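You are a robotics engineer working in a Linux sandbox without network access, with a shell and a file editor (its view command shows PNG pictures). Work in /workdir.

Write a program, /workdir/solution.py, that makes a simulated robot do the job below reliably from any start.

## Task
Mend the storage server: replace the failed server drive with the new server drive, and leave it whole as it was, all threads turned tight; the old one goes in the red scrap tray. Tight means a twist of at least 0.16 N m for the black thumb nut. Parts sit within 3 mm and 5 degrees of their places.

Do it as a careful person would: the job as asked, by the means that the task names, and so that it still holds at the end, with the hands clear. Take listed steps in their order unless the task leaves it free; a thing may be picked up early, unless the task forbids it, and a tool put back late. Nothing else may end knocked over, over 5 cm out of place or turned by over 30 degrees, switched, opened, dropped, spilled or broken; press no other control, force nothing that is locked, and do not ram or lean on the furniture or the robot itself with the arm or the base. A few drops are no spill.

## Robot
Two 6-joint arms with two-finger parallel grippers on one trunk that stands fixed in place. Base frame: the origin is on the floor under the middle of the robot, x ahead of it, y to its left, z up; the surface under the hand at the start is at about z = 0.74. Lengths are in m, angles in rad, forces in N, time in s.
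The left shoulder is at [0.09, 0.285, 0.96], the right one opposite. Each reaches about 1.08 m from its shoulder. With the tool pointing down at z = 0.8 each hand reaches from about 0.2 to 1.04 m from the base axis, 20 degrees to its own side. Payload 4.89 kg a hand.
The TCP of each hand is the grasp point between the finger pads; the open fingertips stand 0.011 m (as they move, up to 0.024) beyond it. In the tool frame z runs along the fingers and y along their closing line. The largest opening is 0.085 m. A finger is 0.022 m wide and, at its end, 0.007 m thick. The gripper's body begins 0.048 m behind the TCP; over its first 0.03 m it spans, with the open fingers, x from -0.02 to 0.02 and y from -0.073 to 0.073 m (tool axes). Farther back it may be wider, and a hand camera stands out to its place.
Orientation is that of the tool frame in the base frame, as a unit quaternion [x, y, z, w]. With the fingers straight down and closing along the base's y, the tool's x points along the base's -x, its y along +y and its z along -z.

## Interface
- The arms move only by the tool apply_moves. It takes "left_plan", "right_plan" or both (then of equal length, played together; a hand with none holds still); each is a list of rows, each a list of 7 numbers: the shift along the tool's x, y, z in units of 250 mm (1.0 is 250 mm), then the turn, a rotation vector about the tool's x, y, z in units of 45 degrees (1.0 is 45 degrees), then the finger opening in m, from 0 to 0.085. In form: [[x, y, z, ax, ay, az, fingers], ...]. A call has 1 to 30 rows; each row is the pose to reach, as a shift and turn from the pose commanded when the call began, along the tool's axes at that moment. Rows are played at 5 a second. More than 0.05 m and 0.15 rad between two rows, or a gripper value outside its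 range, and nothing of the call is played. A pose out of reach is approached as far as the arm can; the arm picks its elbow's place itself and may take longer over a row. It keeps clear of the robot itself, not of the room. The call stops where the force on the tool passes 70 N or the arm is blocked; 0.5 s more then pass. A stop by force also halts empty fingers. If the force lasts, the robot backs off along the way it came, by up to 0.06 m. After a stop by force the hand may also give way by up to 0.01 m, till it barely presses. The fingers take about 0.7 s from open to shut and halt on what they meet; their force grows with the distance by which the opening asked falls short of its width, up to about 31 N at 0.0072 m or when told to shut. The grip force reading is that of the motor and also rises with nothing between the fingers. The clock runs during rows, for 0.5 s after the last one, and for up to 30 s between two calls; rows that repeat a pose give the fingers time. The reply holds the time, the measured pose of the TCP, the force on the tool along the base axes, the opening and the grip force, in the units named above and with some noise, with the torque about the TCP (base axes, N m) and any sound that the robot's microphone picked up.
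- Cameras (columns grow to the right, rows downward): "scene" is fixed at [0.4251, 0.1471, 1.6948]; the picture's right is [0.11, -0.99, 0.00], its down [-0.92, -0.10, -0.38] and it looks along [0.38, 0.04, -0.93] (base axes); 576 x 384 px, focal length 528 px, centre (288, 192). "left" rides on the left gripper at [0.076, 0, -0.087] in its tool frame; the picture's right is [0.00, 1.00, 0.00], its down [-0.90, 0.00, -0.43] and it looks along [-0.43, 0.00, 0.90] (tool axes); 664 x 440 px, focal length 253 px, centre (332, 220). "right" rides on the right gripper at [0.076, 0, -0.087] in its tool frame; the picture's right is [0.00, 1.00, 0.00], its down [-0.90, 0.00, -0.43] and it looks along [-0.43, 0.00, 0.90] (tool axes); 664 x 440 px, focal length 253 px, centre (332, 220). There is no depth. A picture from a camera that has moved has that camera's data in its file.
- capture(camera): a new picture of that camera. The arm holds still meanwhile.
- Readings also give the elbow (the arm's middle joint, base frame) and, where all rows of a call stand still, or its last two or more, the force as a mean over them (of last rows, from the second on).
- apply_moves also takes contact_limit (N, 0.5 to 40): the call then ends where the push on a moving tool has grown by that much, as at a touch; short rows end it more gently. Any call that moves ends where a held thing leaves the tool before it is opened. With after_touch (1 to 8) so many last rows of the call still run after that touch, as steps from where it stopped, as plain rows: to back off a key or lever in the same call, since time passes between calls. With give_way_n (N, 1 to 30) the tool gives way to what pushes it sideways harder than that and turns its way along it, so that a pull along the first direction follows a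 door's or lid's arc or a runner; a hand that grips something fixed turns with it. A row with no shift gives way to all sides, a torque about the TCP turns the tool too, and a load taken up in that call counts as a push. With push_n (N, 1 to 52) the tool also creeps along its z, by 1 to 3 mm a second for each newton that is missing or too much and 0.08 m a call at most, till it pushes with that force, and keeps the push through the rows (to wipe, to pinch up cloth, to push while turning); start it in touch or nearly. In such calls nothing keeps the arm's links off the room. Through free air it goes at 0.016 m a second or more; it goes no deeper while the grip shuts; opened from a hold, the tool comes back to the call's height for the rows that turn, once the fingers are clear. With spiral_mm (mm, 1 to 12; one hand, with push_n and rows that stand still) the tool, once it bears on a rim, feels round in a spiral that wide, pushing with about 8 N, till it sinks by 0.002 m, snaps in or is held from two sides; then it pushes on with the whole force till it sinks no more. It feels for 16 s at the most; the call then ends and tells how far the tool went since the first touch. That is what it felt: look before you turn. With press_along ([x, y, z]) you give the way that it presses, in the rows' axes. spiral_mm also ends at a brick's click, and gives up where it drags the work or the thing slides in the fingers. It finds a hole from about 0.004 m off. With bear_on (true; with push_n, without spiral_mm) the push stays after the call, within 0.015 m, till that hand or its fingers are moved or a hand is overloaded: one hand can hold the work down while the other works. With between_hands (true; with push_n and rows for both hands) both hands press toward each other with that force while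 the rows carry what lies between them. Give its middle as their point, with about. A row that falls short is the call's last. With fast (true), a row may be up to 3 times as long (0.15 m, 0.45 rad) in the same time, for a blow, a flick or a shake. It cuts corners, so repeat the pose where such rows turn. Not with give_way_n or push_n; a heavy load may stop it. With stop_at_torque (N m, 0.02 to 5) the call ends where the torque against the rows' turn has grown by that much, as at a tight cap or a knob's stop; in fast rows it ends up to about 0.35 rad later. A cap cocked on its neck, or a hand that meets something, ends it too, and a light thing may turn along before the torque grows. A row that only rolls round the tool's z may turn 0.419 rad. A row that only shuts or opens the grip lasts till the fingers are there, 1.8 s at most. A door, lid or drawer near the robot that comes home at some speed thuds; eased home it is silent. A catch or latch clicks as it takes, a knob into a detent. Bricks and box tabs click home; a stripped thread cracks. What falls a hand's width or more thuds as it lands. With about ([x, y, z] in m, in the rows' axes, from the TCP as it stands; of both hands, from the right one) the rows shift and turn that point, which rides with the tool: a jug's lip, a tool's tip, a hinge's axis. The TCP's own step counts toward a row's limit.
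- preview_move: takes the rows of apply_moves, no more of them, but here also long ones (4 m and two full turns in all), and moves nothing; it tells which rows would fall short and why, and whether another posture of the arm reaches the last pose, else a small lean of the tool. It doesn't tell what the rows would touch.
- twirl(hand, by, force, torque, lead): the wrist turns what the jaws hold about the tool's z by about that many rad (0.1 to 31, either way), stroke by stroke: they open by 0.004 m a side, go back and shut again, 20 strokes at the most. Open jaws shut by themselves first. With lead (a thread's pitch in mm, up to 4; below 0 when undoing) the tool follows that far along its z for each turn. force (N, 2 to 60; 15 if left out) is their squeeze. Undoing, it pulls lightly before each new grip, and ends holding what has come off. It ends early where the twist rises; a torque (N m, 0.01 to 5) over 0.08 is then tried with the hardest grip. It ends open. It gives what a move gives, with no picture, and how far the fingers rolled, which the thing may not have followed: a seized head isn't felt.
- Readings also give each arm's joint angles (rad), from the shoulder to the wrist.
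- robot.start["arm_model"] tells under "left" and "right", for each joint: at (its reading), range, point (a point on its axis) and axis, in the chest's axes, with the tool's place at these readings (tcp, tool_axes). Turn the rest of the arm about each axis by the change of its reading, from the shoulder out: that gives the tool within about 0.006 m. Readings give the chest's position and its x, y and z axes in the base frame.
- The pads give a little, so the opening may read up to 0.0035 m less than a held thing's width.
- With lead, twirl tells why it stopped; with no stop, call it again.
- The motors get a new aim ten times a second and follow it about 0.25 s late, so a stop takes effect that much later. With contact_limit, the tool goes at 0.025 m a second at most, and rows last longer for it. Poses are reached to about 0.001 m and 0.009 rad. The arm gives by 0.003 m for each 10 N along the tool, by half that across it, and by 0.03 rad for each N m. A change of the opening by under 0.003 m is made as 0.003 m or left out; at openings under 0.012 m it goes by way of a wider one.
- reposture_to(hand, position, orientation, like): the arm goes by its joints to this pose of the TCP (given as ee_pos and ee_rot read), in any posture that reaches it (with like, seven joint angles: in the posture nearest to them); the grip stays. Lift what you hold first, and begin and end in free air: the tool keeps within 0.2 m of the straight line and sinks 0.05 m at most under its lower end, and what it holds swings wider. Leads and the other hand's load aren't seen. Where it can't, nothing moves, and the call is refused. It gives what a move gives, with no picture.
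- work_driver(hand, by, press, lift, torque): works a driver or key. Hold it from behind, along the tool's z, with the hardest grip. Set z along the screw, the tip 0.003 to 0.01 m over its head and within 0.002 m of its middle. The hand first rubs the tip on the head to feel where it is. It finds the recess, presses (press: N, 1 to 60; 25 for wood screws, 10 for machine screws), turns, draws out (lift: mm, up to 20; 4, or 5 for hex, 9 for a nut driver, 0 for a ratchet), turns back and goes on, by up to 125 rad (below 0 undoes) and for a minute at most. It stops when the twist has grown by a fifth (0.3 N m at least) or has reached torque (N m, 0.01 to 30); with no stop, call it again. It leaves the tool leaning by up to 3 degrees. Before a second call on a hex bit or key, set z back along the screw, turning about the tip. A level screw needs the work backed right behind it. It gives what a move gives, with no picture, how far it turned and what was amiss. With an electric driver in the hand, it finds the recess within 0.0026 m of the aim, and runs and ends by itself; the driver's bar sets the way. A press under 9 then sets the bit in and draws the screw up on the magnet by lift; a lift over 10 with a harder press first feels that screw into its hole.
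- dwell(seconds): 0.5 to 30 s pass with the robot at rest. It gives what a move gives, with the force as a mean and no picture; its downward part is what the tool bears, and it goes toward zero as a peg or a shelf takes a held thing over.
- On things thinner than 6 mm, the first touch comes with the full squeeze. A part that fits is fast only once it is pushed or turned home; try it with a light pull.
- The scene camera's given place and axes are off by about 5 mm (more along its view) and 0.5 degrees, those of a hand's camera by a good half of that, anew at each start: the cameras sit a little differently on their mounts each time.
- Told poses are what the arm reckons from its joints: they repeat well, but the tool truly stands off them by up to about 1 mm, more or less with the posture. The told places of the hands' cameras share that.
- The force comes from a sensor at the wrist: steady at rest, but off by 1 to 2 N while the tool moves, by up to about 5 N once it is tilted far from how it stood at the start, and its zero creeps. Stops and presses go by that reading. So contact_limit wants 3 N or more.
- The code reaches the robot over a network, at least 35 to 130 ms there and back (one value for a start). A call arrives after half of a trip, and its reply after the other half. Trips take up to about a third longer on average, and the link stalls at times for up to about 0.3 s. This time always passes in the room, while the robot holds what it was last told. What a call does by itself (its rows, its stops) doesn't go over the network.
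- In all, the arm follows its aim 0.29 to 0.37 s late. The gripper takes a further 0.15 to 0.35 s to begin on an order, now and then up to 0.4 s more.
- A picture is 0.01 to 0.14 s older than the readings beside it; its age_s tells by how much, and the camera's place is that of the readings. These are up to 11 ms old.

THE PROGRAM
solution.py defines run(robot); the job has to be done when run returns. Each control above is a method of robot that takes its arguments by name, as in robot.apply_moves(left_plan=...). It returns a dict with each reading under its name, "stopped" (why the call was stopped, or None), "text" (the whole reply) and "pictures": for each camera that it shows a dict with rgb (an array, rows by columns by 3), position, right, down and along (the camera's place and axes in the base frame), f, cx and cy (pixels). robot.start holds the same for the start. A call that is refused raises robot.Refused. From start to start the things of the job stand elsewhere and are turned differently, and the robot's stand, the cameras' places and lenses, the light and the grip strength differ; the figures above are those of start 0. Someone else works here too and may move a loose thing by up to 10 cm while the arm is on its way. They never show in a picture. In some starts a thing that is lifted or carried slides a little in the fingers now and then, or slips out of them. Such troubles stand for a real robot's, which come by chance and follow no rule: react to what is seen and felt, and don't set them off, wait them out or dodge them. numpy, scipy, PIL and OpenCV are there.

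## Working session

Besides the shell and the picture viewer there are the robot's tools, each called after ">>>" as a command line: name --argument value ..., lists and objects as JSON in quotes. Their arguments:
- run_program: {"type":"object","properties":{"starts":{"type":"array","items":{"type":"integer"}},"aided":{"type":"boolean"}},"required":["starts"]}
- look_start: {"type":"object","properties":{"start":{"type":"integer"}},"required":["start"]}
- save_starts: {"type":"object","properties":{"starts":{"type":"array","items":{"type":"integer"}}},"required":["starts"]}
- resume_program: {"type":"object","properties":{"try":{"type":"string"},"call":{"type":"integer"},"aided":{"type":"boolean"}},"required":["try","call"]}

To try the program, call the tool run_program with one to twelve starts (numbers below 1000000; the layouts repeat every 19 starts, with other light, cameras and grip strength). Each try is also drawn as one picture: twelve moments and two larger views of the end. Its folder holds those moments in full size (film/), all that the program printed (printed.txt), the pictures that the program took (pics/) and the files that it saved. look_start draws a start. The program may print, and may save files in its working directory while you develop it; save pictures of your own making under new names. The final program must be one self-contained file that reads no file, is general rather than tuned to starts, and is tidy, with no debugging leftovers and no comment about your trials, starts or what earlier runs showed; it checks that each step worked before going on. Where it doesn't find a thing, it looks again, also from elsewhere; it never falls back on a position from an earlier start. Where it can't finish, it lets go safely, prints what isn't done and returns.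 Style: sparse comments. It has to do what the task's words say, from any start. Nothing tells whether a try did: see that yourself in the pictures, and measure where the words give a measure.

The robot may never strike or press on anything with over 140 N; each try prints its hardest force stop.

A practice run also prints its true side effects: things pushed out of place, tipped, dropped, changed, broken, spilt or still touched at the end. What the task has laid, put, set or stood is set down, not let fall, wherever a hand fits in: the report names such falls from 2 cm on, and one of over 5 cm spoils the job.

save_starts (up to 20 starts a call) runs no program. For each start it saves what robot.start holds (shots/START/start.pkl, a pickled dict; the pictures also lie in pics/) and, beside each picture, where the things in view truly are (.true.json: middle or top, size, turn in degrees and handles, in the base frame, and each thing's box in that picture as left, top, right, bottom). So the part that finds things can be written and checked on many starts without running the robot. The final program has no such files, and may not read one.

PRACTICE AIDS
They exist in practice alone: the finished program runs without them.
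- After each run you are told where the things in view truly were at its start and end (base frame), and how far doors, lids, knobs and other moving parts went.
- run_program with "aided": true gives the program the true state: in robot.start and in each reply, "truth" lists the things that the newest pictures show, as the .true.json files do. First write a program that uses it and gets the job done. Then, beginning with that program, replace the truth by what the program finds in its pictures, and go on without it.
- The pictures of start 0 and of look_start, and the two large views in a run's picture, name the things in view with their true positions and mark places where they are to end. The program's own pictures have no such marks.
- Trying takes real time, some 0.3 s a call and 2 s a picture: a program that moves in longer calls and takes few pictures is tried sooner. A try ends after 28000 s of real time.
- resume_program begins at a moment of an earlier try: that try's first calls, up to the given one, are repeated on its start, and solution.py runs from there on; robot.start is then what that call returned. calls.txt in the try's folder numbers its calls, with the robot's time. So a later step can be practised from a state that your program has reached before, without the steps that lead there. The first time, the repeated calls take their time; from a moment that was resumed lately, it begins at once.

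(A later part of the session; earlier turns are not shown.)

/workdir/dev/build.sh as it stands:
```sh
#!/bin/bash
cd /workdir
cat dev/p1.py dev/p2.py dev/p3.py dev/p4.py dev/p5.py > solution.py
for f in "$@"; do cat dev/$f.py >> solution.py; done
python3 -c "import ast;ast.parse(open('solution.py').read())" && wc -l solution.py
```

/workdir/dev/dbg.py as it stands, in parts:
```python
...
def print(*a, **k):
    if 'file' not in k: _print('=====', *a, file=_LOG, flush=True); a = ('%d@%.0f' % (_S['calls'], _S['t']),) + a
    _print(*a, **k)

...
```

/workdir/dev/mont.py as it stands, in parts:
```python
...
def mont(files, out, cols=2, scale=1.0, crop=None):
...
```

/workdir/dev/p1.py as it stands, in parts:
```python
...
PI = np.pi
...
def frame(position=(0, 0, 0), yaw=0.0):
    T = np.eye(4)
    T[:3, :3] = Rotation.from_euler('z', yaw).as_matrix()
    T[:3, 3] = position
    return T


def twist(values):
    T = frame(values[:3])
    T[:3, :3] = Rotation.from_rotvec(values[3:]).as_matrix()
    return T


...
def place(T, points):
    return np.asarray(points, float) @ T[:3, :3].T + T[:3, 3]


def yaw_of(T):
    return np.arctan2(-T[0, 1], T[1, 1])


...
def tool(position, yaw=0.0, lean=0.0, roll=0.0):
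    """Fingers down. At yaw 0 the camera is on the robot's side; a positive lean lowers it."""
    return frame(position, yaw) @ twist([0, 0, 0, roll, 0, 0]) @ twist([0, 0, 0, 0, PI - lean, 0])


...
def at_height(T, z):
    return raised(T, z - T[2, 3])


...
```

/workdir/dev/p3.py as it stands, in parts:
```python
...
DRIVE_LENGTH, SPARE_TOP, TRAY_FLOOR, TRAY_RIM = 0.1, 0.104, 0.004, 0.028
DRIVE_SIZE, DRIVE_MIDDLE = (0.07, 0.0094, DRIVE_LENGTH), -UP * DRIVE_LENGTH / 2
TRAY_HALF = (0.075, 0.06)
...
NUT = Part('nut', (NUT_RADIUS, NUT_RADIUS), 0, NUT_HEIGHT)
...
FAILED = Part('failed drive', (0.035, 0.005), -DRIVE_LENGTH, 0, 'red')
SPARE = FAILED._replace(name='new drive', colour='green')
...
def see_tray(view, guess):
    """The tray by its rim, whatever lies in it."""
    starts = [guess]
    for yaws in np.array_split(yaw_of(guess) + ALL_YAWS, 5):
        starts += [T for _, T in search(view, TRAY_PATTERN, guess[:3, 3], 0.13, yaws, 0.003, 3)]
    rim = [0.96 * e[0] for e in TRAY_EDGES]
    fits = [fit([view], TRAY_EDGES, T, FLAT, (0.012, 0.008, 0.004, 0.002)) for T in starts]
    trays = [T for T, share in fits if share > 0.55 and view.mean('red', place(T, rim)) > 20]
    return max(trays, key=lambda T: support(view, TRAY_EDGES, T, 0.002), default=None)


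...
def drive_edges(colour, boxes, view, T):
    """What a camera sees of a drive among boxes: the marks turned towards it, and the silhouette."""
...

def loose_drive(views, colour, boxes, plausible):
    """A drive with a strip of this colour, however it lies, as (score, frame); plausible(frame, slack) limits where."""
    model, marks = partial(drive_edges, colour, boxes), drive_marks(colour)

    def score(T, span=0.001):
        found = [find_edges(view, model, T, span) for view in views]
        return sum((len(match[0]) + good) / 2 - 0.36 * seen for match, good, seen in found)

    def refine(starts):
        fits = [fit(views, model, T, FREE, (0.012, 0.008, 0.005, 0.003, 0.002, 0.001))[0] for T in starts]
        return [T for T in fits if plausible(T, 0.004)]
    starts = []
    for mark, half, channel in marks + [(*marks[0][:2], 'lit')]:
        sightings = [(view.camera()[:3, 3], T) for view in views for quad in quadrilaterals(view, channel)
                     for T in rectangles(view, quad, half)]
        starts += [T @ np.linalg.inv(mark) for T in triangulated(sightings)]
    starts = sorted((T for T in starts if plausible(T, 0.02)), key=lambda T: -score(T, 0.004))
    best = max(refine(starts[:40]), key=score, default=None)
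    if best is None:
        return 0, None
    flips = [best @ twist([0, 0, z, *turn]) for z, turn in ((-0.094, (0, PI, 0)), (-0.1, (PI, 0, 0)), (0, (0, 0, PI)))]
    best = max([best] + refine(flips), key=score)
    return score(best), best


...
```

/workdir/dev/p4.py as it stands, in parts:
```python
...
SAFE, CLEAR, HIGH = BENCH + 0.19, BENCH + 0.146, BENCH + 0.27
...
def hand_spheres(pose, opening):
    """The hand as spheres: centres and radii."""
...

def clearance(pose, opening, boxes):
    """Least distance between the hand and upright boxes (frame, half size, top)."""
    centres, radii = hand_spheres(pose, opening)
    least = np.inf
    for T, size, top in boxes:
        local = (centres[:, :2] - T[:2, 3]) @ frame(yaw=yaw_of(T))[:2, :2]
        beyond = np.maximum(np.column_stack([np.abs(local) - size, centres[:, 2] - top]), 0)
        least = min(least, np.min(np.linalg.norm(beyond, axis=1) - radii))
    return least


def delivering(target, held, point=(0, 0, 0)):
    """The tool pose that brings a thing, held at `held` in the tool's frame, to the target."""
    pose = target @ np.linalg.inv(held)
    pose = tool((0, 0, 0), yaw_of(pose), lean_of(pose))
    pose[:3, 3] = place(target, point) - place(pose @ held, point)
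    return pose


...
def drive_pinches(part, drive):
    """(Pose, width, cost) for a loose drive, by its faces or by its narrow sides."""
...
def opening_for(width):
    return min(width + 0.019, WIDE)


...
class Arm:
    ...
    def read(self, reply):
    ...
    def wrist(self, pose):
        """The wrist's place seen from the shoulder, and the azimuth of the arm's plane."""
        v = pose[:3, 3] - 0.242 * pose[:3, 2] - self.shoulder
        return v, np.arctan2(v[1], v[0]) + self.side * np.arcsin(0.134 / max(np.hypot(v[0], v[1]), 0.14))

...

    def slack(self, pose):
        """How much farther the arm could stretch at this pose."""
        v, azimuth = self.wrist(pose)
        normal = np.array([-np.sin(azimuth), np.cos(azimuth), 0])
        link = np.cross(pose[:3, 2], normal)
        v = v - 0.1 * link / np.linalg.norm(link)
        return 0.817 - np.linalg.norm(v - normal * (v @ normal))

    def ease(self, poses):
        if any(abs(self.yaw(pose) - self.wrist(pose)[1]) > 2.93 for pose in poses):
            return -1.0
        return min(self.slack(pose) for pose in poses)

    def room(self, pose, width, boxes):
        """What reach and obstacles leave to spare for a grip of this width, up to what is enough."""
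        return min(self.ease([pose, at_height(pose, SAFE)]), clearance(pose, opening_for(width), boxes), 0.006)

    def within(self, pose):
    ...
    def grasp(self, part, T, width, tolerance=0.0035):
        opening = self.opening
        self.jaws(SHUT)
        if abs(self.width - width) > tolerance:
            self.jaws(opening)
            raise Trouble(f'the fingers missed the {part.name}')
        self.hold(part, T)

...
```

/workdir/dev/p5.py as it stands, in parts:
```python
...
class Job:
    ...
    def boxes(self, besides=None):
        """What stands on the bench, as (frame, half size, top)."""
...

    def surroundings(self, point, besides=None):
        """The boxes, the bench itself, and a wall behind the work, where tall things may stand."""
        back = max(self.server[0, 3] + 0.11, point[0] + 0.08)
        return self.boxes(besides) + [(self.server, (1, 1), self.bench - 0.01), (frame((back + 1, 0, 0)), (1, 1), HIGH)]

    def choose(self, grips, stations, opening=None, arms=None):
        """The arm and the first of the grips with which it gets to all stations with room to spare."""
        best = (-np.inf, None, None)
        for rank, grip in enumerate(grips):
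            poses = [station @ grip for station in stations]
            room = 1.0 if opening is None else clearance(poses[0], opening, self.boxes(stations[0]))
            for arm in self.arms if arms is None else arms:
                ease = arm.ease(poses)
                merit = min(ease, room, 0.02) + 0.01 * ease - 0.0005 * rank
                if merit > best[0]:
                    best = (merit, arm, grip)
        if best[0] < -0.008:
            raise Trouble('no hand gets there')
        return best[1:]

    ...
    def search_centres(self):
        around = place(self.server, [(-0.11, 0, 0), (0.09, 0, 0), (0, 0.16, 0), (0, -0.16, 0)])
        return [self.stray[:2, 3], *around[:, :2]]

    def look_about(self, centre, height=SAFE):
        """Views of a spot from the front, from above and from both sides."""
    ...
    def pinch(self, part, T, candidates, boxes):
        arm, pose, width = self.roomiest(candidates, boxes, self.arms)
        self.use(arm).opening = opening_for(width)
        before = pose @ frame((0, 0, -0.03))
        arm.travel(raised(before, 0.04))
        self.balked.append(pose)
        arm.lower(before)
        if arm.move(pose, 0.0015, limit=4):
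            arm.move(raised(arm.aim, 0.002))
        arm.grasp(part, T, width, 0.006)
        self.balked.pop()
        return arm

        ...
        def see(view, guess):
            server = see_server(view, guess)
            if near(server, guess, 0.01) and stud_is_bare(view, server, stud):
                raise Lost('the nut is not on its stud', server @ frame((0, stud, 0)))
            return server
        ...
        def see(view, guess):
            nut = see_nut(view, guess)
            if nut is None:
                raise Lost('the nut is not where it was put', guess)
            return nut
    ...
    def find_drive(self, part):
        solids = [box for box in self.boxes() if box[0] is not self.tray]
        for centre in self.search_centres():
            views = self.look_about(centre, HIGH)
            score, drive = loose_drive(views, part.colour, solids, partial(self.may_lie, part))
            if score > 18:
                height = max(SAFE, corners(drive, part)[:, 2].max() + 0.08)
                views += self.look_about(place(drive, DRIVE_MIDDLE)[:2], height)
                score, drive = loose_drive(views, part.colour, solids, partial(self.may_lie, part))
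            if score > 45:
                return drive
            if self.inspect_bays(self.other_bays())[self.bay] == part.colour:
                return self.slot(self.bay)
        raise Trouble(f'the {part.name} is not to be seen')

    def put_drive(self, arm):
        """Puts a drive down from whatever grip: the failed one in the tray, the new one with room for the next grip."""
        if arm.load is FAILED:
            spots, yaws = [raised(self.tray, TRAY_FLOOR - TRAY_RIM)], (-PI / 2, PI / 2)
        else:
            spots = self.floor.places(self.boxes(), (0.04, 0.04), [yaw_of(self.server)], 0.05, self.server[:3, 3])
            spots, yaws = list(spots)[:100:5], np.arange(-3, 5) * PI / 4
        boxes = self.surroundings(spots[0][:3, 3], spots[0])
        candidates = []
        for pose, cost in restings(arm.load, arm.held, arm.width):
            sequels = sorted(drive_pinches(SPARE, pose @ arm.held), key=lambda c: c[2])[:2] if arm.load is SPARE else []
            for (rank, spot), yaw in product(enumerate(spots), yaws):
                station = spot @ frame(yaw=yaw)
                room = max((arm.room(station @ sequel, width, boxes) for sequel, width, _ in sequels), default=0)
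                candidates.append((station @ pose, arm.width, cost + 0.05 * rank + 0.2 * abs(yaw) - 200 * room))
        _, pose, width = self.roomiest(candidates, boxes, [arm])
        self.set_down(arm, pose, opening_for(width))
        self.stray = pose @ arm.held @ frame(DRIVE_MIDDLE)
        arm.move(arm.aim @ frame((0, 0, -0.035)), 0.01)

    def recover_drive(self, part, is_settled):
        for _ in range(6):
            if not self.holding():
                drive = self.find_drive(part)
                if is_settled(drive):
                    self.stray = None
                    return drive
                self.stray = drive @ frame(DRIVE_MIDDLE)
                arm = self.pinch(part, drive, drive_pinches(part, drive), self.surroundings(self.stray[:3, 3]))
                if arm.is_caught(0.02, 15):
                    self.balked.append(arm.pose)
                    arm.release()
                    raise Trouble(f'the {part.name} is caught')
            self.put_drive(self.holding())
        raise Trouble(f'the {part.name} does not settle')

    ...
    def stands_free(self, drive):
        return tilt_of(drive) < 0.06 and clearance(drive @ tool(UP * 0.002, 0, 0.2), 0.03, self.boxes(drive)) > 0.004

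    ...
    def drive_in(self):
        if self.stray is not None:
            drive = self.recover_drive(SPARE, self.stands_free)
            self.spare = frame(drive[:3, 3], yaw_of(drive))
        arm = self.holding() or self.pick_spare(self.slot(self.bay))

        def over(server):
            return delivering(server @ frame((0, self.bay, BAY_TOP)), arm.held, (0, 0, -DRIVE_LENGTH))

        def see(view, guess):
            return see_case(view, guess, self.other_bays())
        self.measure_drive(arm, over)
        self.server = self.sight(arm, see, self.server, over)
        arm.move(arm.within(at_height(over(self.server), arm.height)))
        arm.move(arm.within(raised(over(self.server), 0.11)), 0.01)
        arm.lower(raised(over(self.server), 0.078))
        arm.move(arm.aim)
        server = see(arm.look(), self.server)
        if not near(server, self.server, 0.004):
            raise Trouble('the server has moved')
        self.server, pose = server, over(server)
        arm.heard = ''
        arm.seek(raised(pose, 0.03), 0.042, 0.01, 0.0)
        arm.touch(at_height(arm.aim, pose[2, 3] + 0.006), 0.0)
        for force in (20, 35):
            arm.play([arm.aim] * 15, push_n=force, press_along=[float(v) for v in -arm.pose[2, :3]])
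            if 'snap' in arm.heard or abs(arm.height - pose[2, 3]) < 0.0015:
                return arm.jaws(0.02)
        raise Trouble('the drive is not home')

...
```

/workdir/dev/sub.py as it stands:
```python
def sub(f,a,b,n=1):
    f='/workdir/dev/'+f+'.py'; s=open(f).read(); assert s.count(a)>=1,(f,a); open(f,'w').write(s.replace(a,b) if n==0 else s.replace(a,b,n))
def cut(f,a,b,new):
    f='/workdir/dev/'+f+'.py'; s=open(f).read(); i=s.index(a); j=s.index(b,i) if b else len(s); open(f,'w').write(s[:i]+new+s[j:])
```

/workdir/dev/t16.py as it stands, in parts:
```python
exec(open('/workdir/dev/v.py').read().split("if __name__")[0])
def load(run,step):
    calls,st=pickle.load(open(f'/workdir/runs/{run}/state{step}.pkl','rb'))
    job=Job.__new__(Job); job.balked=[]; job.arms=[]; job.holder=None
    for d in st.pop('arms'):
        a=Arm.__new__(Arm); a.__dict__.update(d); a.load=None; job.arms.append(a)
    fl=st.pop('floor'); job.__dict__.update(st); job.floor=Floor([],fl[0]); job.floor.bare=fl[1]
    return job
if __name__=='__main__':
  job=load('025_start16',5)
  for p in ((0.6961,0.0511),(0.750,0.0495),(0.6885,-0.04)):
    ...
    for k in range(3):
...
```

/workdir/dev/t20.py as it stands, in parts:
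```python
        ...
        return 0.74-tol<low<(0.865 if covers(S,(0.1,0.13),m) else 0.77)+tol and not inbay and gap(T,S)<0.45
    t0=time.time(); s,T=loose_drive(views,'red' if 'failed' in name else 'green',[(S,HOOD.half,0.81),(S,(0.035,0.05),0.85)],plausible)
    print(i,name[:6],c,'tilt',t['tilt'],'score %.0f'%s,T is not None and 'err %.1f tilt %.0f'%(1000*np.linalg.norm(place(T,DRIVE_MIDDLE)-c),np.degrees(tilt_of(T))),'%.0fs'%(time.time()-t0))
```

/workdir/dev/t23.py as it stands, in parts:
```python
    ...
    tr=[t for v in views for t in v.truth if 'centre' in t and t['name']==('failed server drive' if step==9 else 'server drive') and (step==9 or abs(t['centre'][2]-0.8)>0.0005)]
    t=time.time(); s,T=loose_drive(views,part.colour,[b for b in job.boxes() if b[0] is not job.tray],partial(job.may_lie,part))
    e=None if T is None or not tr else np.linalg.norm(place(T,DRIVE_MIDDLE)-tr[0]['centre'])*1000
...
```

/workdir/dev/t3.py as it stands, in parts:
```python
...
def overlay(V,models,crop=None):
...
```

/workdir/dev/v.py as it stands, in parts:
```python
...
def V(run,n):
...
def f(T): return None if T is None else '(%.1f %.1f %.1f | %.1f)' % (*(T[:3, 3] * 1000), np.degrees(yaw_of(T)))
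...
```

```bash
cd /workdir; F='grep -v posture\|hood.shift\|move<rise\|move<travel\|LOOK.v[0-9]*.$'; dev/L 036_start78 250 275 190 | $F | head -12; echo; dev/L 036_start69 184 200 190 | $F | head; echo 72; dev/L 036_start72 194 228 190 | $F | head -30; echo 74; dev/L 036_start74 119 260 190 | $F | grep "LOOK\|ROOM\|touch\|loose" | head -40; echo 73; dev/L 036_start73 137 245 190 | $F | grep "LOOK\|ROOM\|touch\|loose\|grasp" | head -40; echo 70;  dev/L 036_start70 127 168 220 | $F | tail -12
```

```text
 250 965 l jaws<grasp<pick_spare (838.4 160.9 841.6 | -68.0) ln 12 F [-0.1 -0.7 0.5] w 9.6 g 38 HELD drive [11. 1. 50.] tilt 0
 251 967 l move<pick_spare<drive_in (838.4 160.6 891.8 | -68.0) ln 12 F [-0.2 -0.6 -1.3] w 9.6 g 38 HELD drive [12. 1. 51.] tilt 0
 256 977 l jaws<release<back_off (642.6 146.1 987.0 | -35.3) ln 12 F [ 0.4 -0.5 -0.1] w 14.7 g 0
 259 983 LOOK v067 hood(576 222 774|-8) drive(282 209 5|-14 tilt 90)
 265 992 loose_drive 11 middle [951.2 310.4 805.5] tilt 27 z-axis [ 0.5 -0. 0.9] y-axis [-0. -1. -0.]
 267 1004 see_case (677.2 109.9 858.1 | -23.3) 

 187 765 l jaws<release<back_off (488.2 -16.8 987.1 | -25.4) ln 11 F [-0.8 0.1 -0.1] w 14.8 g 0
 190 773 LOOK v047 drive(262 -533 5|-78 tilt 90)
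 196 782 loose_drive 47 middle [474.9 79.2 786. ] tilt 93 z-axis [ 0.3 -0.9 -0.1] y-axis [-0.1 0. -1. ]
72
 194 830 l move<drive_in<logged (691.3 -45.2 979.0 | -5.4) ln 11 F [ 1. -0.5 0.3] w 0.0 g 28 HELD drive [ 35. 1. 175.] tilt 0
 195 831 l jaws<release<back_off (691.3 -45.2 979.0 | -5.4) ln 11 F [ 0.6 -0.8 0.6] w 14.8 g 0
 198 839 LOOK v049 drive(691 -45 801|-5)
 204 850 loose_drive 21 middle [691.1 -46.9 801.2] tilt 3 z-axis [-0. 0. 1.] y-axis [-0.1 -1. 0. ]
 213 875 loose_drive 38 middle [691.3 -43.3 800.6] tilt 1 z-axis [-0. -0. 1.] y-axis [0.1 1. 0. ]
 215 896 see_case (692.2 -29.8 857.5 | -5.1) 
 218 898 see_spare (691.7 -44.7 849.5 | -4.8) 
 219 901 r move<lower<approach (691.1 -44.6 886.3 | -5.1) ln 12 F [-0.9 -0.7 1.2] w 30.4 g 0
 220 902 r move<approach<pick_spare (691.1 -44.6 886.5 | -5.1) ln 12 F [-1. -0.9 1.3] w 30.4 g 0
 221 902 see_spare (691.9 -44.6 849.5 | -5.0) 
 222 904 r move<approach<pick_spare (692.1 -44.4 886.3 | -5.1) ln 11 F [-0.5 -0.4 1. ] w 30.4 g 0
 223 906 r move<lower<approach (692.1 -44.2 868.4 | -5.1) ln 11 F [-0.2 -0.1 2. ] w 30.4 g 1 touch
 224 908 r move<lower<approach (692.1 -44.2 872.4 | -5.1) ln 11 F [-0.7 -0.9 0.8] w 30.4 g 0
 225 909 r move<lower<approach (692.3 -44.2 868.4 | -5.1) ln 11 F [-0.4 -0.4 0.8] w 30.4 g 0 touch
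 226 910 r move<lower<approach (692.0 -44.0 872.4 | -5.1) ln 11 F [-0.7 -0.4 0.5] w 30.4 g 0
74
 123 619 LOOK v026 failed_drive(691 -104 766|0 tilt 91) tray(740 -174 754|1)
 129 629 loose_drive 86 middle [ 690.4 -103.8 764.7] tilt 91 z-axis [-1. 0. -0.] y-axis [-0. 0.6 0.8]
 138 654 loose_drive 174 middle [ 690.7 -103.7 764.6] tilt 92 z-axis [-1. 0. -0.] y-axis [-0. 0.6 0.8]
 140 677 ROOMIEST left (668.9 -99.2 779.2 | -2.4) ln 17 roll -37 w 70 room -9.0 ease 0.252
 144 695 l move<lower<pinch (661.3 -81.8 806.3 | -2.1) ln 17 F [0.1 0. 0.7] w 84.8 g 0 touch
 146 698 l move<lower<pinch (660.1 -81.7 806.4 | -2.4) ln 17 F [0.7 0.2 0.4] w 84.8 g 0 touch
 157 720 loose_drive 91 middle [ 691. -103.8 764. ] tilt 91 z-axis [-1. 0. -0.] y-axis [-0. 0.6 0.8]
 166 745 loose_drive 185 middle [ 691. -103.7 764.3] tilt 91 z-axis [-1. 0. -0.] y-axis [-0. 0.6 0.8]
 168 766 ROOMIEST left (669.1 -99.3 779.1 | -2.0) ln 17 roll -37 w 70 room -8.7 ease 0.251
 172 783 l move<lower<pinch (661.3 -81.6 806.1 | -2.2) ln 17 F [ 0. -0.1 1.1] w 84.8 g 0 touch
 174 786 l move<lower<pinch (661.4 -81.5 805.9 | -1.9) ln 17 F [ 0.2 -0.3 0.3] w 84.8 g 0 touch
 185 809 loose_drive 93 middle [ 690.7 -103.9 764.1] tilt 92 z-axis [-1. 0. -0.] y-axis [-0. 0.6 0.8]
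 194 834 loose_drive 185 middle [ 690.9 -103.7 764.7] tilt 91 z-axis [-1. 0. -0.] y-axis [-0. 0.6 0.8]
 196 855 ROOMIEST left (654.6 -98.9 779.3 | -2.0) ln -13 roll -37 w 70 room -16.3 ease 0.171
 200 872 l move<lower<pinch (661.8 -81.5 818.9 | -1.9) ln -13 F [ 0.3 -0.1 2.6] w 84.8 g 0 touch
 202 874 l move<lower<pinch (661.8 -81.2 818.7 | -1.9) ln -13 F [ 0.5 -0.1 2.2] w 84.8 g 0 touch
 213 897 loose_drive 91 middle [ 690.9 -103.9 763.9] tilt 91 z-axis [-1. 0. -0.] y-axis [-0. 0.6 0.8]
 222 922 loose_drive 187 middle [ 690.9 -103.8 764.6] tilt 91 z-axis [-1. 0. -0.] y-axis [-0. 0.6 0.8]
 224 943 ROOMIEST left (707.4 -100.5 780.1 | -2.0) ln 32 roll -37 w 70 room -18.0 ease 0.240
 228 959 l move<lower<pinch (692.8 -82.6 844.2 | -1.9) ln 32 F [-1.5 1.9 2.4] w 86.1 g 2 touch
 230 961 l move<lower<pinch (692.1 -83.8 846.8 | -2.0) ln 32 F [-0.3 1.5 1.8] w 85.7 g 1 touch
 241 983 loose_drive 91 middle [ 690.8 -104. 764.1] tilt 91 z-axis [-1. 0. -0.] y-axis [-0. 0.6 0.8]
 250 1009 loose_drive 184 middle [ 690.8 -103.8 764.5] tilt 91 z-axis [-1. 0. -0.] y-axis [-0. 0.6 0.8]
 252 1032 ROOMIEST left (692.5 -99.8 779.0 | -2.0) ln -13 roll -37 w 70 room -20.0 ease 0.137
 255 1046 l move<lower<pinch (700.7 -83.0 872.8 | -2.0) ln -13 F [ 0.2 -0.8 1.8] w 84.8 g 0 touch
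 257 1049 l move<lower<pinch (700.2 -83.7 871.7 | -2.0) ln -13 F [ 0.3 -1.9 1.9] w 84.4 g 0 touch
73
 141 675 LOOK v033 failed_drive(873 -293 775|-64 tilt 90) tray(736 -223 754|1)
 147 686 loose_drive 70 middle [ 871.5 -294. 774. ] tilt 89 z-axis [-0.4 0.9 0. ] y-axis [ 0.9 0.4 -0. ]
 156 711 loose_drive 174 middle [ 871.6 -293.8 774.3] tilt 90 z-axis [-0.4 0.9 0. ] y-axis [ 0.9 0.4 -0. ]
 158 731 ROOMIEST right (869.1 -287.1 810.2 | -64.5) ln 30 roll 0 w 9 room 32.5 ease 0.127
 163 748 r jaws<grasp<pinch (868.6 -287.1 810.1 | -64.5) ln 29 F [-0.1 -0.7 1.3] w 9.6 g 34 HELD drive [11. 0. 34.] tilt 90
 164 751 ROOMIEST right (735.3 -231.3 814.3 | 91.4) ln 30 roll 0 w 10 room 56.9 ease 0.244
 169 771 r move<touch<set_down (735.4 -231.3 814.2 | 91.5) ln 30 F [-1.3 0.5 1.8] w 9.6 g 35 HELD drive [10. 0. 35.] tilt 90 touch
 174 780 LOOK v042 failed_drive(735 -223 779|91 tilt 90)
 180 790 loose_drive 10 middle [761.1 -35.3 818.2] tilt 167 z-axis [ 0.2 0.1 -1. ] y-axis [0.4 0.9 0.1]
 192 819 loose_drive 5 middle [739.8 -65.5 803.7] tilt 131 z-axis [ 0.1 -0.7 -0.7] y-axis [ 0.2 0.7 -0.7]
 204 847 loose_drive 4 middle [561.8 278.7 779.5] tilt 90 z-axis [ 0.2 -1. -0. ] y-axis [ 0.9 0.2 -0.3]
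 216 880 loose_drive 7 middle [747.3 -10.6 850.6] tilt 170 z-axis [-0.1 -0.1 -1. ] y-axis [ 0.1 1. -0.1]
 229 913 loose_drive 21 middle [758.3 -18.8 806.3] tilt 174 z-axis [ 0. 0.1 -1. ] y-axis [0.1 1. 0.1]
 238 938 loose_drive 16 middle [753.8 -20.2 806.2] tilt 176 z-axis [ 0. 0.1 -1. ] y-axis [0.1 1. 0.1]
70
 153 682 l move<lower<pinch (854.1 169.5 826.6 | 15.0) ln 11 F [-0.8 -0.1 0.3] w 85.1 g 0
 154 687 l move<pinch<recover_drive (861.9 161.0 805.1 | 14.3) ln 12 F [-1.2 0.3 -0.1] w 85.1 g 0 touch
 155 688 l move<pinch<recover_drive (861.9 161.0 807.3 | 14.3) ln 12 F [-1.4 0.4 -1. ] w 85.1 g 0
 156 690 l jaws<grasp<pinch (861.8 160.9 808.1 | 14.6) ln 12 F [-1.3 0.4 2. ] w 70.3 g 37 HELD drive [-1. -0. 16.] tilt 138
 157 693 l move<is_caught<recover_drive (861.9 160.7 827.3 | 14.6) ln 12 F [-1.4 0. -2.1] w 70.3 g 38 HELD drive [-1. -0. 17.] tilt 138
 157 693 ROOMIEST left (728.0 -122.0 762.0 | 179.8) ln -45 roll 0 w 70 room 15.4 ease 0.166
 161 708 l move<lower<set_down (728.4 -122.5 858.7 | 179.9) ln -45 F [-0.6 0.9 -1. ] w 70.0 g 37 HELD drive [ 1. 0. 20.] tilt 90
 162 712 l move<lower<set_down (728.1 -122.1 779.8 | 179.9) ln -45 F [-0.2 1. -1.5] w 70.0 g 37 HELD drive [ 0. -0. 20.] tilt 90
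 163 717 l move<touch<set_down (730.0 -123.4 764.4 | 179.9) ln -46 F [-0.9 0.6 -1.2] w 70.0 g 37 HELD drive [ 0. 0. 19.] tilt 89 the left forearm leant on something, up to 65 N hardest press of base, trunk or arm so far:
 164 719 l move<touch<set_down (731.8 -124.5 765.1 | 180.0) ln -46 F [-0.9 1.3 -1.6] w 70.0 g 37 HELD drive [ 0. 0. 19.] tilt 89 the left forearm leant on something, up to 83 N hardest press of base, trunk or arm so far:
 165 722 ROOMIEST left (728.0 -122.0 762.0 | 179.8) ln -45 roll 0 w 70 room 15.4 ease 0.166
 168 729 l move<lower<set_down (728.4 -122.4 843.6 | -180.0) ln -45 F [-0.9 1.1 -1.1] w 70.0 g 37 HELD drive [-0. 1. 19.] tilt 90 hardest press of base, trunk or arm so far: 83 N
```

```bash
cd /workdir; dev/L 036_start70 160 176 400; grep -l "leant" runs/*/log.txt; grep -h "leant" runs/*/log.txt | cut -c1-200 | head; grep -n "^16[2-5] \|^16[2-5]:" runs/036_start70/calls.txt | cut -c1-600; ls runs/036_start70 runs/036_start70/film | head -40
```

```text
 160 703 l move<travel<set_down (728.5 -122.5 946.2 | 179.9) ln -45 F [-0.4 1.4 -1.5] w 70.0 g 37 HELD drive [ 0. 0. 20.] tilt 90
 161 708 l move<lower<set_down (728.4 -122.5 858.7 | 179.9) ln -45 F [-0.6 0.9 -1. ] w 70.0 g 37 HELD drive [ 1. 0. 20.] tilt 90
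 162 712 l move<lower<set_down (728.1 -122.1 779.8 | 179.9) ln -45 F [-0.2 1. -1.5] w 70.0 g 37 HELD drive [ 0. -0. 20.] tilt 90
 163 717 l move<touch<set_down (730.0 -123.4 764.4 | 179.9) ln -46 F [-0.9 0.6 -1.2] w 70.0 g 37 HELD drive [ 0. 0. 19.] tilt 89 the left forearm leant on something, up to 65 N hardest press of base, trunk or arm so far: 65 N
 164 719 l move<touch<set_down (731.8 -124.5 765.1 | 180.0) ln -46 F [-0.9 1.3 -1.6] w 70.0 g 37 HELD drive [ 0. 0. 19.] tilt 89 the left forearm leant on something, up to 83 N hardest press of base, trunk or arm so far: 83 N stopped in row 6 (left hand): the arm was blocked (forearm on something outside); the commanded pose is now the measured one
 165 722 l move<rise<back_off (732.4 -123.6 926.6 | 180.0) ln -46 F [-0.9 1.2 -1.9] w 70.0 g 37 HELD drive [-0. 0. 19.] tilt 89 the left forearm leant on something, up to 18 N hardest press of base, trunk or arm so far: 83 N
 165 722 ROOMIEST left (728.0 -122.0 762.0 | 179.8) ln -45 roll 0 w 70 room 15.4 ease 0.166
 166 723 l move<rise<travel (732.7 -123.6 930.5 | -179.9) ln -46 F [-0.6 0.9 -1.7] w 70.0 g 37 HELD drive [ 0. 0. 20.] tilt 90 hardest press of base, trunk or arm so far: 83 N
 167 724 l move<travel<set_down (728.2 -122.6 929.9 | -180.0) ln -45 F [-0.1 0.8 -1.3] w 70.0 g 37 HELD drive [-0. 0. 20.] tilt 90 hardest press of base, trunk or arm so far: 83 N
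 168 729 l move<lower<set_down (728.4 -122.4 843.6 | -180.0) ln -45 F [-0.9 1.1 -1.1] w 70.0 g 37 HELD drive [-0. 1. 19.] tilt 90 hardest press of base, trunk or arm so far: 83 N
 169 733 l move<lower<set_down (727.7 -122.2 779.7 | -180.0) ln -45 F [-1.1 0.8 -1.3] w 70.0 g 37 HELD drive [ 0. 1. 20.] tilt 90 hardest press of base, trunk or arm so far: 83 N
 170 737 l move<touch<set_down (728.3 -122.2 762.3 | -180.0) ln -45 F [-0.5 0.8 -0.3] w 70.0 g 37 HELD drive [ 0. -0. 19.] tilt 90 hardest press of base, trunk or arm so far: 83 N touch
 171 738 l jaws<set_down<put_drive (728.3 -122.2 762.3 | -180.0) ln -45 F [-0.1 1.1 -0.1] w 85.1 g 0 hardest press of base, trunk or arm so far: 83 N
 172 740 l move<put_drive<recover_drive (703.3 -121.6 787.1 | -180.0) ln -45 F [-0.7 0.6 -0.8] w 85.1 g 0 hardest press of base, trunk or arm so far: 83 N
 173 742 l move<rise<travel (704.1 -121.6 930.3 | -180.0) ln -45 F [-0.7 1. -1.1] w 85.1 g 0 hardest press of base, trunk or arm so far: 83 N
 174 748 l move<travel<park (483.5 399.6 1080.0 | -21.8) ln -5 F [ 0.1 -0.5 0.1] w 85.1 g 0 hardest press of base, trunk or arm so far: 83 N
 175 749 l move<travel<park (450.4 470.5 1101.0 | -0.2) F [-0.1 0. 0. ] w 85.1 g 0 hardest press of base, trunk or arm so far: 83 N
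 176 753 r move<travel<look_about (740.3 -229.5 1009.9 | 86.0) F [-0.6 0.1 0.7] w 85.1 g 0 hardest press of base, trunk or arm so far: 83 N
runs/036_start70/log.txt
 163  717 l move<touch<set_down (730.0 -123.4 764.4 | 179.9) ln -46 F [-0.9  0.6 -1.2] w 70.0 g 37 HELD drive [ 0.  0. 19.] tilt 89 the left forearm leant on something, up to 65 N hardest press of bas
 164  719 l move<touch<set_down (731.8 -124.5 765.1 | 180.0) ln -46 F [-0.9  1.3 -1.6] w 70.0 g 37 HELD drive [ 0.  0. 19.] tilt 89 the left forearm leant on something, up to 83 N hardest press of bas
 165  722 l move<rise<back_off (732.4 -123.6 926.6 | 180.0) ln -46 F [-0.9  1.2 -1.9] w 70.0 g 37 HELD drive [-0.  0. 19.] tilt 89 the left forearm leant on something, up to 18 N hardest press of base
162:162 712.5 s apply_moves
163:163 716.9 s apply_moves
164:164 718.6 s apply_moves
165:165 721.5 s apply_moves
runs/036_start70:
calls.txt
film
film.png
log.txt
pics
printed.txt
solution.py
state1.pkl
state10.pkl
state11.pkl
state12.pkl
state2.pkl
state3.pkl
state4.pkl
state5.pkl
state6.pkl
state7.pkl
state8.pkl
state9.pkl
v001.pkl
v002.pkl
v003.pkl
v004.pkl
v005.pkl
v006.pkl
v007.pkl
v008.pkl
v009.pkl
v010.pkl
v011.pkl
v012.pkl
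v013.pkl
v014.pkl
v015.pkl
v016.pkl
v017.pkl
v018.pkl
v019.pkl
v020.pkl
```

```bash
cd /workdir/dev; cat > /tmp/e.py <<'EOF'
from sub import *
cut('p4','def clearance(pose','def delivering(','''def spacing(centres, radii, boxes):
    """Least distance between spheres and upright boxes (frame, half size, top)."""
    least = np.inf
    for T, size, top in boxes:
        local = (centres[:, :2] - T[:2, 3]) @ frame(yaw=yaw_of(T))[:2, :2]
        beyond = np.maximum(np.column_stack([np.abs(local) - size, centres[:, 2] - top]), 0)
        least = min(least, np.min(np.linalg.norm(beyond, axis=1) - radii))
    return least


def clearance(pose, opening, boxes):
    return spacing(*hand_spheres(pose, opening), boxes)


''')
cut('p4','    def slack(self, pose):','    def ease(','''    def joints(self, pose):
        """The wrist's middle joint and the forearm's end, seen from the shoulder."""
        v, azimuth = self.wrist(pose)
        normal = np.array([-np.sin(azimuth), np.cos(azimuth), 0])
        link = np.cross(pose[:3, 2], normal)
        v = v - 0.1 * link / np.linalg.norm(link)
        return v, v - normal * (v @ normal)

    def slack(self, pose):
        """How much farther the arm could stretch at this pose."""
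        return 0.817 - np.linalg.norm(self.joints(pose)[1])

''')
sub('p4','''        return min(self.ease([pose, at_height(pose, SAFE)]), clearance(pose, opening_for(width), boxes), 0.006)''',
'''        return min(self.ease([pose, at_height(pose, SAFE)]), clearance(pose, opening_for(width), boxes),
                   spacing(self.shoulder + np.linspace(*self.joints(pose), 4), 0.075, boxes), 0.006)''')
cut('p5','    def surroundings(','    def choose(','''    def surroundings(self, point):
        """The boxes with the tray as its walls, the bench itself, and a wall behind, where tall things may stand."""
        x, y = TRAY_HALF
        walls = [(self.tray @ frame((a, b, 0)), (x - abs(a) + 0.001, y - abs(b) + 0.001), self.tray[2, 3])
                 for a, b in ((x, 0), (-x, 0), (0, y), (0, -y))]
        back = max(self.server[0, 3] + 0.11, point[0] + 0.08)
        return self.boxes(self.tray) + walls + [(self.server, (1, 1), self.bench - 0.01),
                                                (frame((back + 1, 0, 0)), (1, 1), HIGH)]

''')
sub('p5','self.surroundings(spots[0][:3, 3], spots[0])','self.surroundings(spots[0][:3, 3])')
sub('p5','''        solids = [box for box in self.boxes() if box[0] is not self.tray]
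        for centre in self.search_centres():
            views = self.look_about(centre, HIGH)
            score, drive = loose_drive(views, part.colour, solids, partial(self.may_lie, part))''','''        def see(views):
            return loose_drive(views, part.colour, self.stray, self.surroundings(BEYOND), partial(self.may_lie, part))
        for centre in self.search_centres():
            views = self.look_about(centre, HIGH)
            score, drive = see(views)''')
sub('p5','''                views += self.look_about(place(drive, DRIVE_MIDDLE)[:2], height)
                score, drive = loose_drive(views, part.colour, solids, partial(self.may_lie, part))''','''                score, drive = see(views + self.look_about(place(drive, DRIVE_MIDDLE)[:2], height))''')
sub('p5','self.surroundings(BEYOND)','self.obstacles()')
cut('p5','    def surroundings(','    def choose(','''    def obstacles(self):
        """The boxes, with the tray as its four walls."""
        x, y = TRAY_HALF
        walls = [(self.tray @ frame((a, b, 0)), (x - abs(a) + 0.001, y - abs(b) + 0.001), self.bench + TRAY_RIM)
                 for a, b in ((x, 0), (-x, 0), (0, y), (0, -y))]
        return [box for box in self.boxes() if box[0] is not self.tray] + walls

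    def surroundings(self, point):
        """The obstacles, the bench itself, and a wall behind the work, where tall things may stand."""
        back = max(self.server[0, 3] + 0.11, point[0] + 0.08)
        return self.obstacles() + [(self.server, (1, 1), self.bench - 0.01), (frame((back + 1, 0, 0)), (1, 1), HIGH)]

''')
sub('p3','def loose_drive(views, colour, boxes, plausible):','def loose_drive(views, colour, guess, boxes, plausible):')
sub('p3','    starts = []\n    for mark','    starts = [guess]\n    for mark')
sub('p5','self.stray = pose @ arm.held @ frame(DRIVE_MIDDLE)','self.stray = pose @ arm.held')
sub('p5','''                self.stray = drive @ frame(DRIVE_MIDDLE)
                arm = self.pinch(part, drive, drive_pinches(part, drive), self.surroundings(self.stray[:3, 3]))''','''                self.stray = drive
                arm = self.pinch(part, drive, drive_pinches(part, drive), self.surroundings(place(drive, DRIVE_MIDDLE)))''')
sub('p5','arm.grasp(part, T, width, 0.006)','arm.grasp(part, T, width, 0.006 if part is NUT else 0.0018)')
sub('p5','0.03, self.boxes(drive)) > 0.004','0.03, self.boxes()) > 0.004')
sub('p5','''            drive = self.recover_drive(SPARE, self.stands_free)''','''            self.spare = None
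            drive = self.recover_drive(SPARE, self.stands_free)''')
sub('t23','[b for b in job.boxes() if b[0] is not job.tray]','job.server,job.obstacles()')
sub('t20',"else 'green',[","else 'green',S,[")
EOF
PYTHONPATH=. python3 /tmp/e.py; ./build.sh
cat > t25.py <<'EOF'
exec(open('/workdir/dev/t16.py').read().split("if __name__=='__main__':\n  job")[0])
job=load('036_start70',9); a=job.arms[0]
for z in (0.780,0.764):
  pose=tool((0.728,-0.122,z),PI,-PI/4); J=a.shoulder+np.linspace(*a.joints(pose),4); print(J*1000)
  for b in job.obstacles(): print(f(b[0]),b[1],round(b[2],3),'%.1f'%(1000*spacing(J,0,[b])))
job=load('036_start73',9)
views=[V('036_start73',n) for n in range(42,46)]
guess=frame((0.735,-0.223,0.779),np.radians(91.4))@twist([0,0,0,0,PI/2,0])@frame(-DRIVE_MIDDLE)
for g in (job.server,guess,guess@twist([0,0,0,0,0,PI])):
  s,T=loose_drive(views,'red',g,job.obstacles(),partial(job.may_lie,FAILED)); print(s,place(T,DRIVE_MIDDLE),T[:3,:3].round(1).tolist())
mont([overlay(v,[(drive_edges('red',job.obstacles(),v,T),T)],1) for v in views],'/workdir/tmp/a.png',2,1.0)
EOF
python3 t25.py
```

```text
1806 solution.py
[[494.47 -74.99 888.71]
 [521.34 -39.31 888.71]
 [548.21  -3.64 888.71]
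 [575.09  32.04 888.71]]
(741.2 210.2 842.9 | 4.0) (0.06, 0.043) 0.747 221.9
(741.2 210.2 842.9 | 4.0) (0.04, 0.009) 0.773 239.1
(741.2 210.2 842.9 | 4.0) (0.035, 0.005) 0.843 220.3
(621.4 193.6 738.9 | 0.0) (0.0117, 0.0117) 0.757 202.5
(612.7 -67.6 738.9 | 0.0) (0.0117, 0.0117) 0.757 151.3
(592.9 63.4 786.9 | 0.8) (0.05, 0.084) 0.787 101.8
(592.9 63.4 786.9 | 0.8) (0.008, 0.027) 0.807 82.5
(723.1 64.7 856.9 | 0.7) (0.05, 0.084) 0.809 126.7
(723.1 64.7 856.9 | 0.7) (0.035, 0.05) 0.849 120.2
(722.2 134.7 856.9 | 0.7) (0.004, 0.004) 0.867 175.2
(724.0 -5.3 856.9 | 0.7) (0.004, 0.004) 0.867 150.3
(813.5 -134.5 766.9 | -6.0) (0.001, 0.061) 0.767 292.3
(664.3 -118.8 766.9 | -6.0) (0.001, 0.061) 0.767 178.6
(745.1 -67.0 766.9 | -6.0) (0.076, 0.001) 0.767 178.6
(732.6 -186.3 766.9 | -6.0) (0.076, 0.001) 0.767 227.5
[[494.47 -74.99 872.71]
 [521.34 -39.31 872.71]
 [548.21  -3.64 872.71]
 [575.09  32.04 872.71]]
(741.2 210.2 842.9 | 4.0) (0.06, 0.043) 0.747 212.0
(741.2 210.2 842.9 | 4.0) (0.04, 0.009) 0.773 231.8
(741.2 210.2 842.9 | 4.0) (0.035, 0.005) 0.843 217.6
(621.4 193.6 738.9 | 0.0) (0.0117, 0.0117) 0.757 192.5
(612.7 -67.6 738.9 | 0.0) (0.0117, 0.0117) 0.757 137.6
(592.9 63.4 786.9 | 0.8) (0.05, 0.084) 0.787 85.8
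(592.9 63.4 786.9 | 0.8) (0.008, 0.027) 0.807 66.7
(723.1 64.7 856.9 | 0.7) (0.05, 0.084) 0.809 117.3
(723.1 64.7 856.9 | 0.7) (0.035, 0.05) 0.849 115.9
(722.2 134.7 856.9 | 0.7) (0.004, 0.004) 0.867 173.9
(724.0 -5.3 856.9 | 0.7) (0.004, 0.004) 0.867 148.8
(813.5 -134.5 766.9 | -6.0) (0.001, 0.061) 0.767 286.0
(664.3 -118.8 766.9 | -6.0) (0.001, 0.061) 0.767 168.1
(745.1 -67.0 766.9 | -6.0) (0.076, 0.001) 0.767 168.1
(732.6 -186.3 766.9 | -6.0) (0.076, 0.001) 0.767 219.4
10.740000000000002 [ 0.76 -0.03  0.82] [[-0.9, 0.4, 0.2], [0.4, 0.9, 0.1], [-0.2, 0.2, -1.0]]
64.44 [ 0.73 -0.22  0.78] [[-0.0, -1.0, 0.0], [0.0, -0.0, -1.0], [1.0, -0.0, 0.0]]
63.440000000000005 [ 0.73 -0.22  0.78] [[-0.0, -1.0, 0.0], [0.0, -0.0, -1.0], [1.0, -0.0, 0.0]]
```

View /workdir/tmp/a.png

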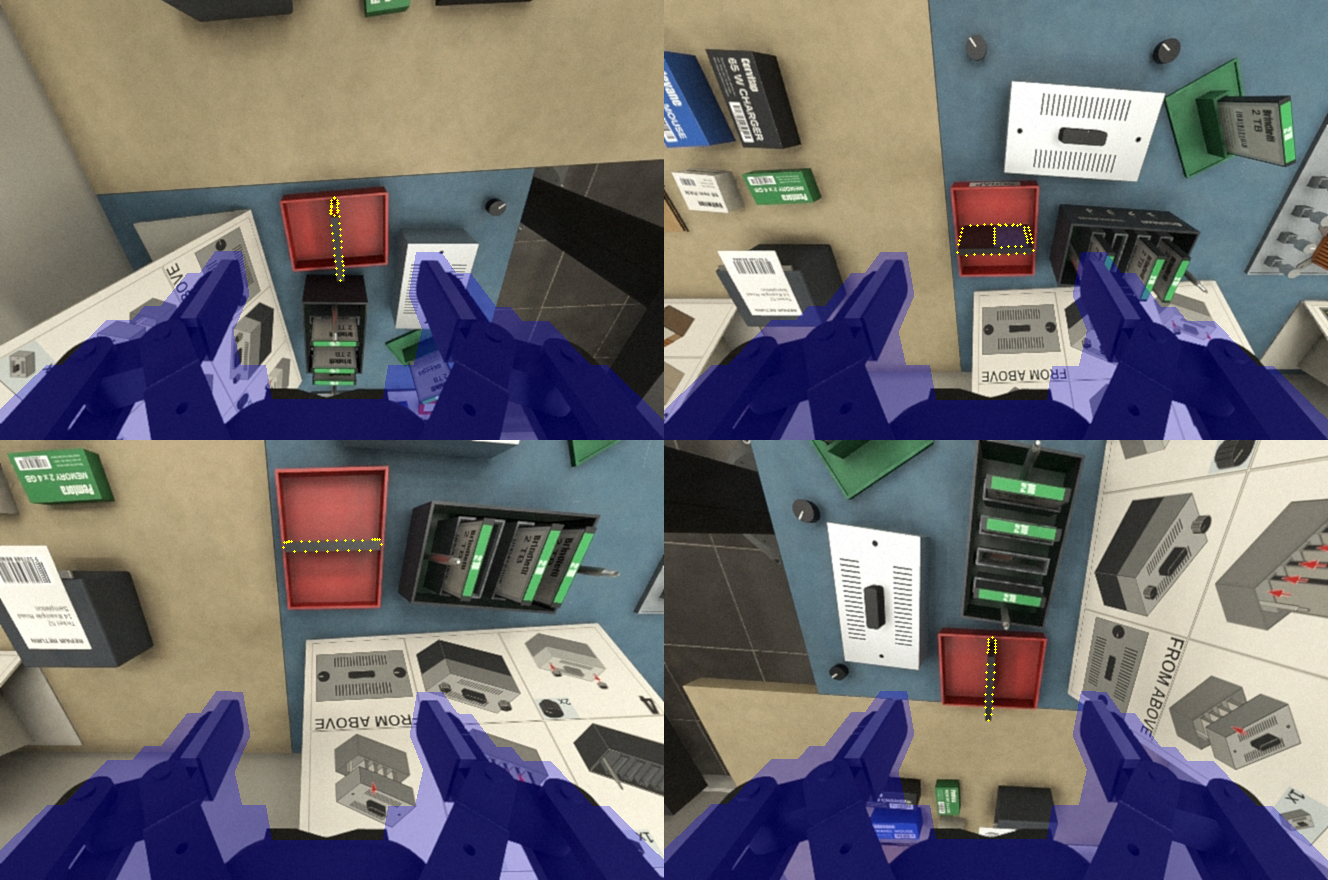

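```bash
cd /workdir; ls; ls dev dev/old; wc -l solution.py dev/p*.py; cat dev/build.sh; cat dev/x.py
```

```text
dev
pics
runs
shots
solution.py
start0
tmp
dev:
L
N
build.sh
dbg.py
e1.py
e2.py
e3.py
e4.py
e5.py
e6.py
lib0.py
lib1.py
mont.py
old
p1.py
p2.py
p3.py
p4.py
p5.py
resume.py
state.py
sub.py
t1.py
t10.py
t11.py
t12.py
t13.py
t14.py
t15.py
t16.py
t2.py
t20.py
t21.py
t22.py
t23.py
t24.py
t25.py
t3.py
t4.py
t5.py
t6.py
t7.py
t8.py
t9.py
v.py
vis0.py
x.py

dev/old:
c4
c6
c7
c8
p1.py
p2.py
p3.py
p4.py
p5.py
solution_026.py
solution_031.py
x_drive.py
x_hood.py
x_nut.py
x_wall.py
  1806 solution.py
    88 dev/p1.py
   272 dev/p2.py
   386 dev/p3.py
   311 dev/p4.py
   749 dev/p5.py
  3612 total
#!/bin/bash
cd /workdir
cat dev/p1.py dev/p2.py dev/p3.py dev/p4.py dev/p5.py > solution.py
for f in "$@"; do cat dev/$f.py >> solution.py; done
python3 -c "import ast;ast.parse(open('solution.py').read())" && wc -l solution.py

_drops = {'failed drive': 1, 'new drive': 2}
_play = Arm.play
def _stack():
    fr, names = _sys._getframe(1), []
    while fr: names.append(fr.f_code.co_name); fr = fr.f_back
    return names
class _Over(BaseException): pass
def _play2(self, poses, **o):
    part = self.load
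    if _S['t'] > 1650: raise _Over
    if 'rng' not in _S: _S['rng'] = np.random.default_rng(1 + int(self.robot.start['pictures']['scene']['rgb'].sum()))
    rng, st = _S['rng'], _stack()
    if part not in (FAILED, SPARE) or 'recover_drive' in st or not _drops[part.name]:
        _S['left'] = rng.integers(18, 62)
        return _play(self, poses, **o)
    if _S['left'] >= len(poses) or 'push_n' in o:
        _S['left'] -= len(poses)
        return _play(self, poses, **o)
    _play(self, poses[:max(_S['left'], 1)], **o)
    _drops[part.name] -= 1
    print('DROP', part.name, _f(self.pose @ self.held))
    self.opening, self.load = min(self.width + 0.008, WIDE), None
    _play(self, [self.aim] * 4)
    self.opening, self.load = SHUT, part
    return _play(self, [self.aim] * 4)
Arm.play = _play2
_steps = Job.steps
Job.steps = lambda self: _steps(self)[:11]
_att = Job.attempt
Job.attempt = lambda self, name, step, tries=6: _att(self, name, step, tries)
_run = run
def run(robot):
    try: _run(robot)
    except _Over: print('TIME CAP')
```

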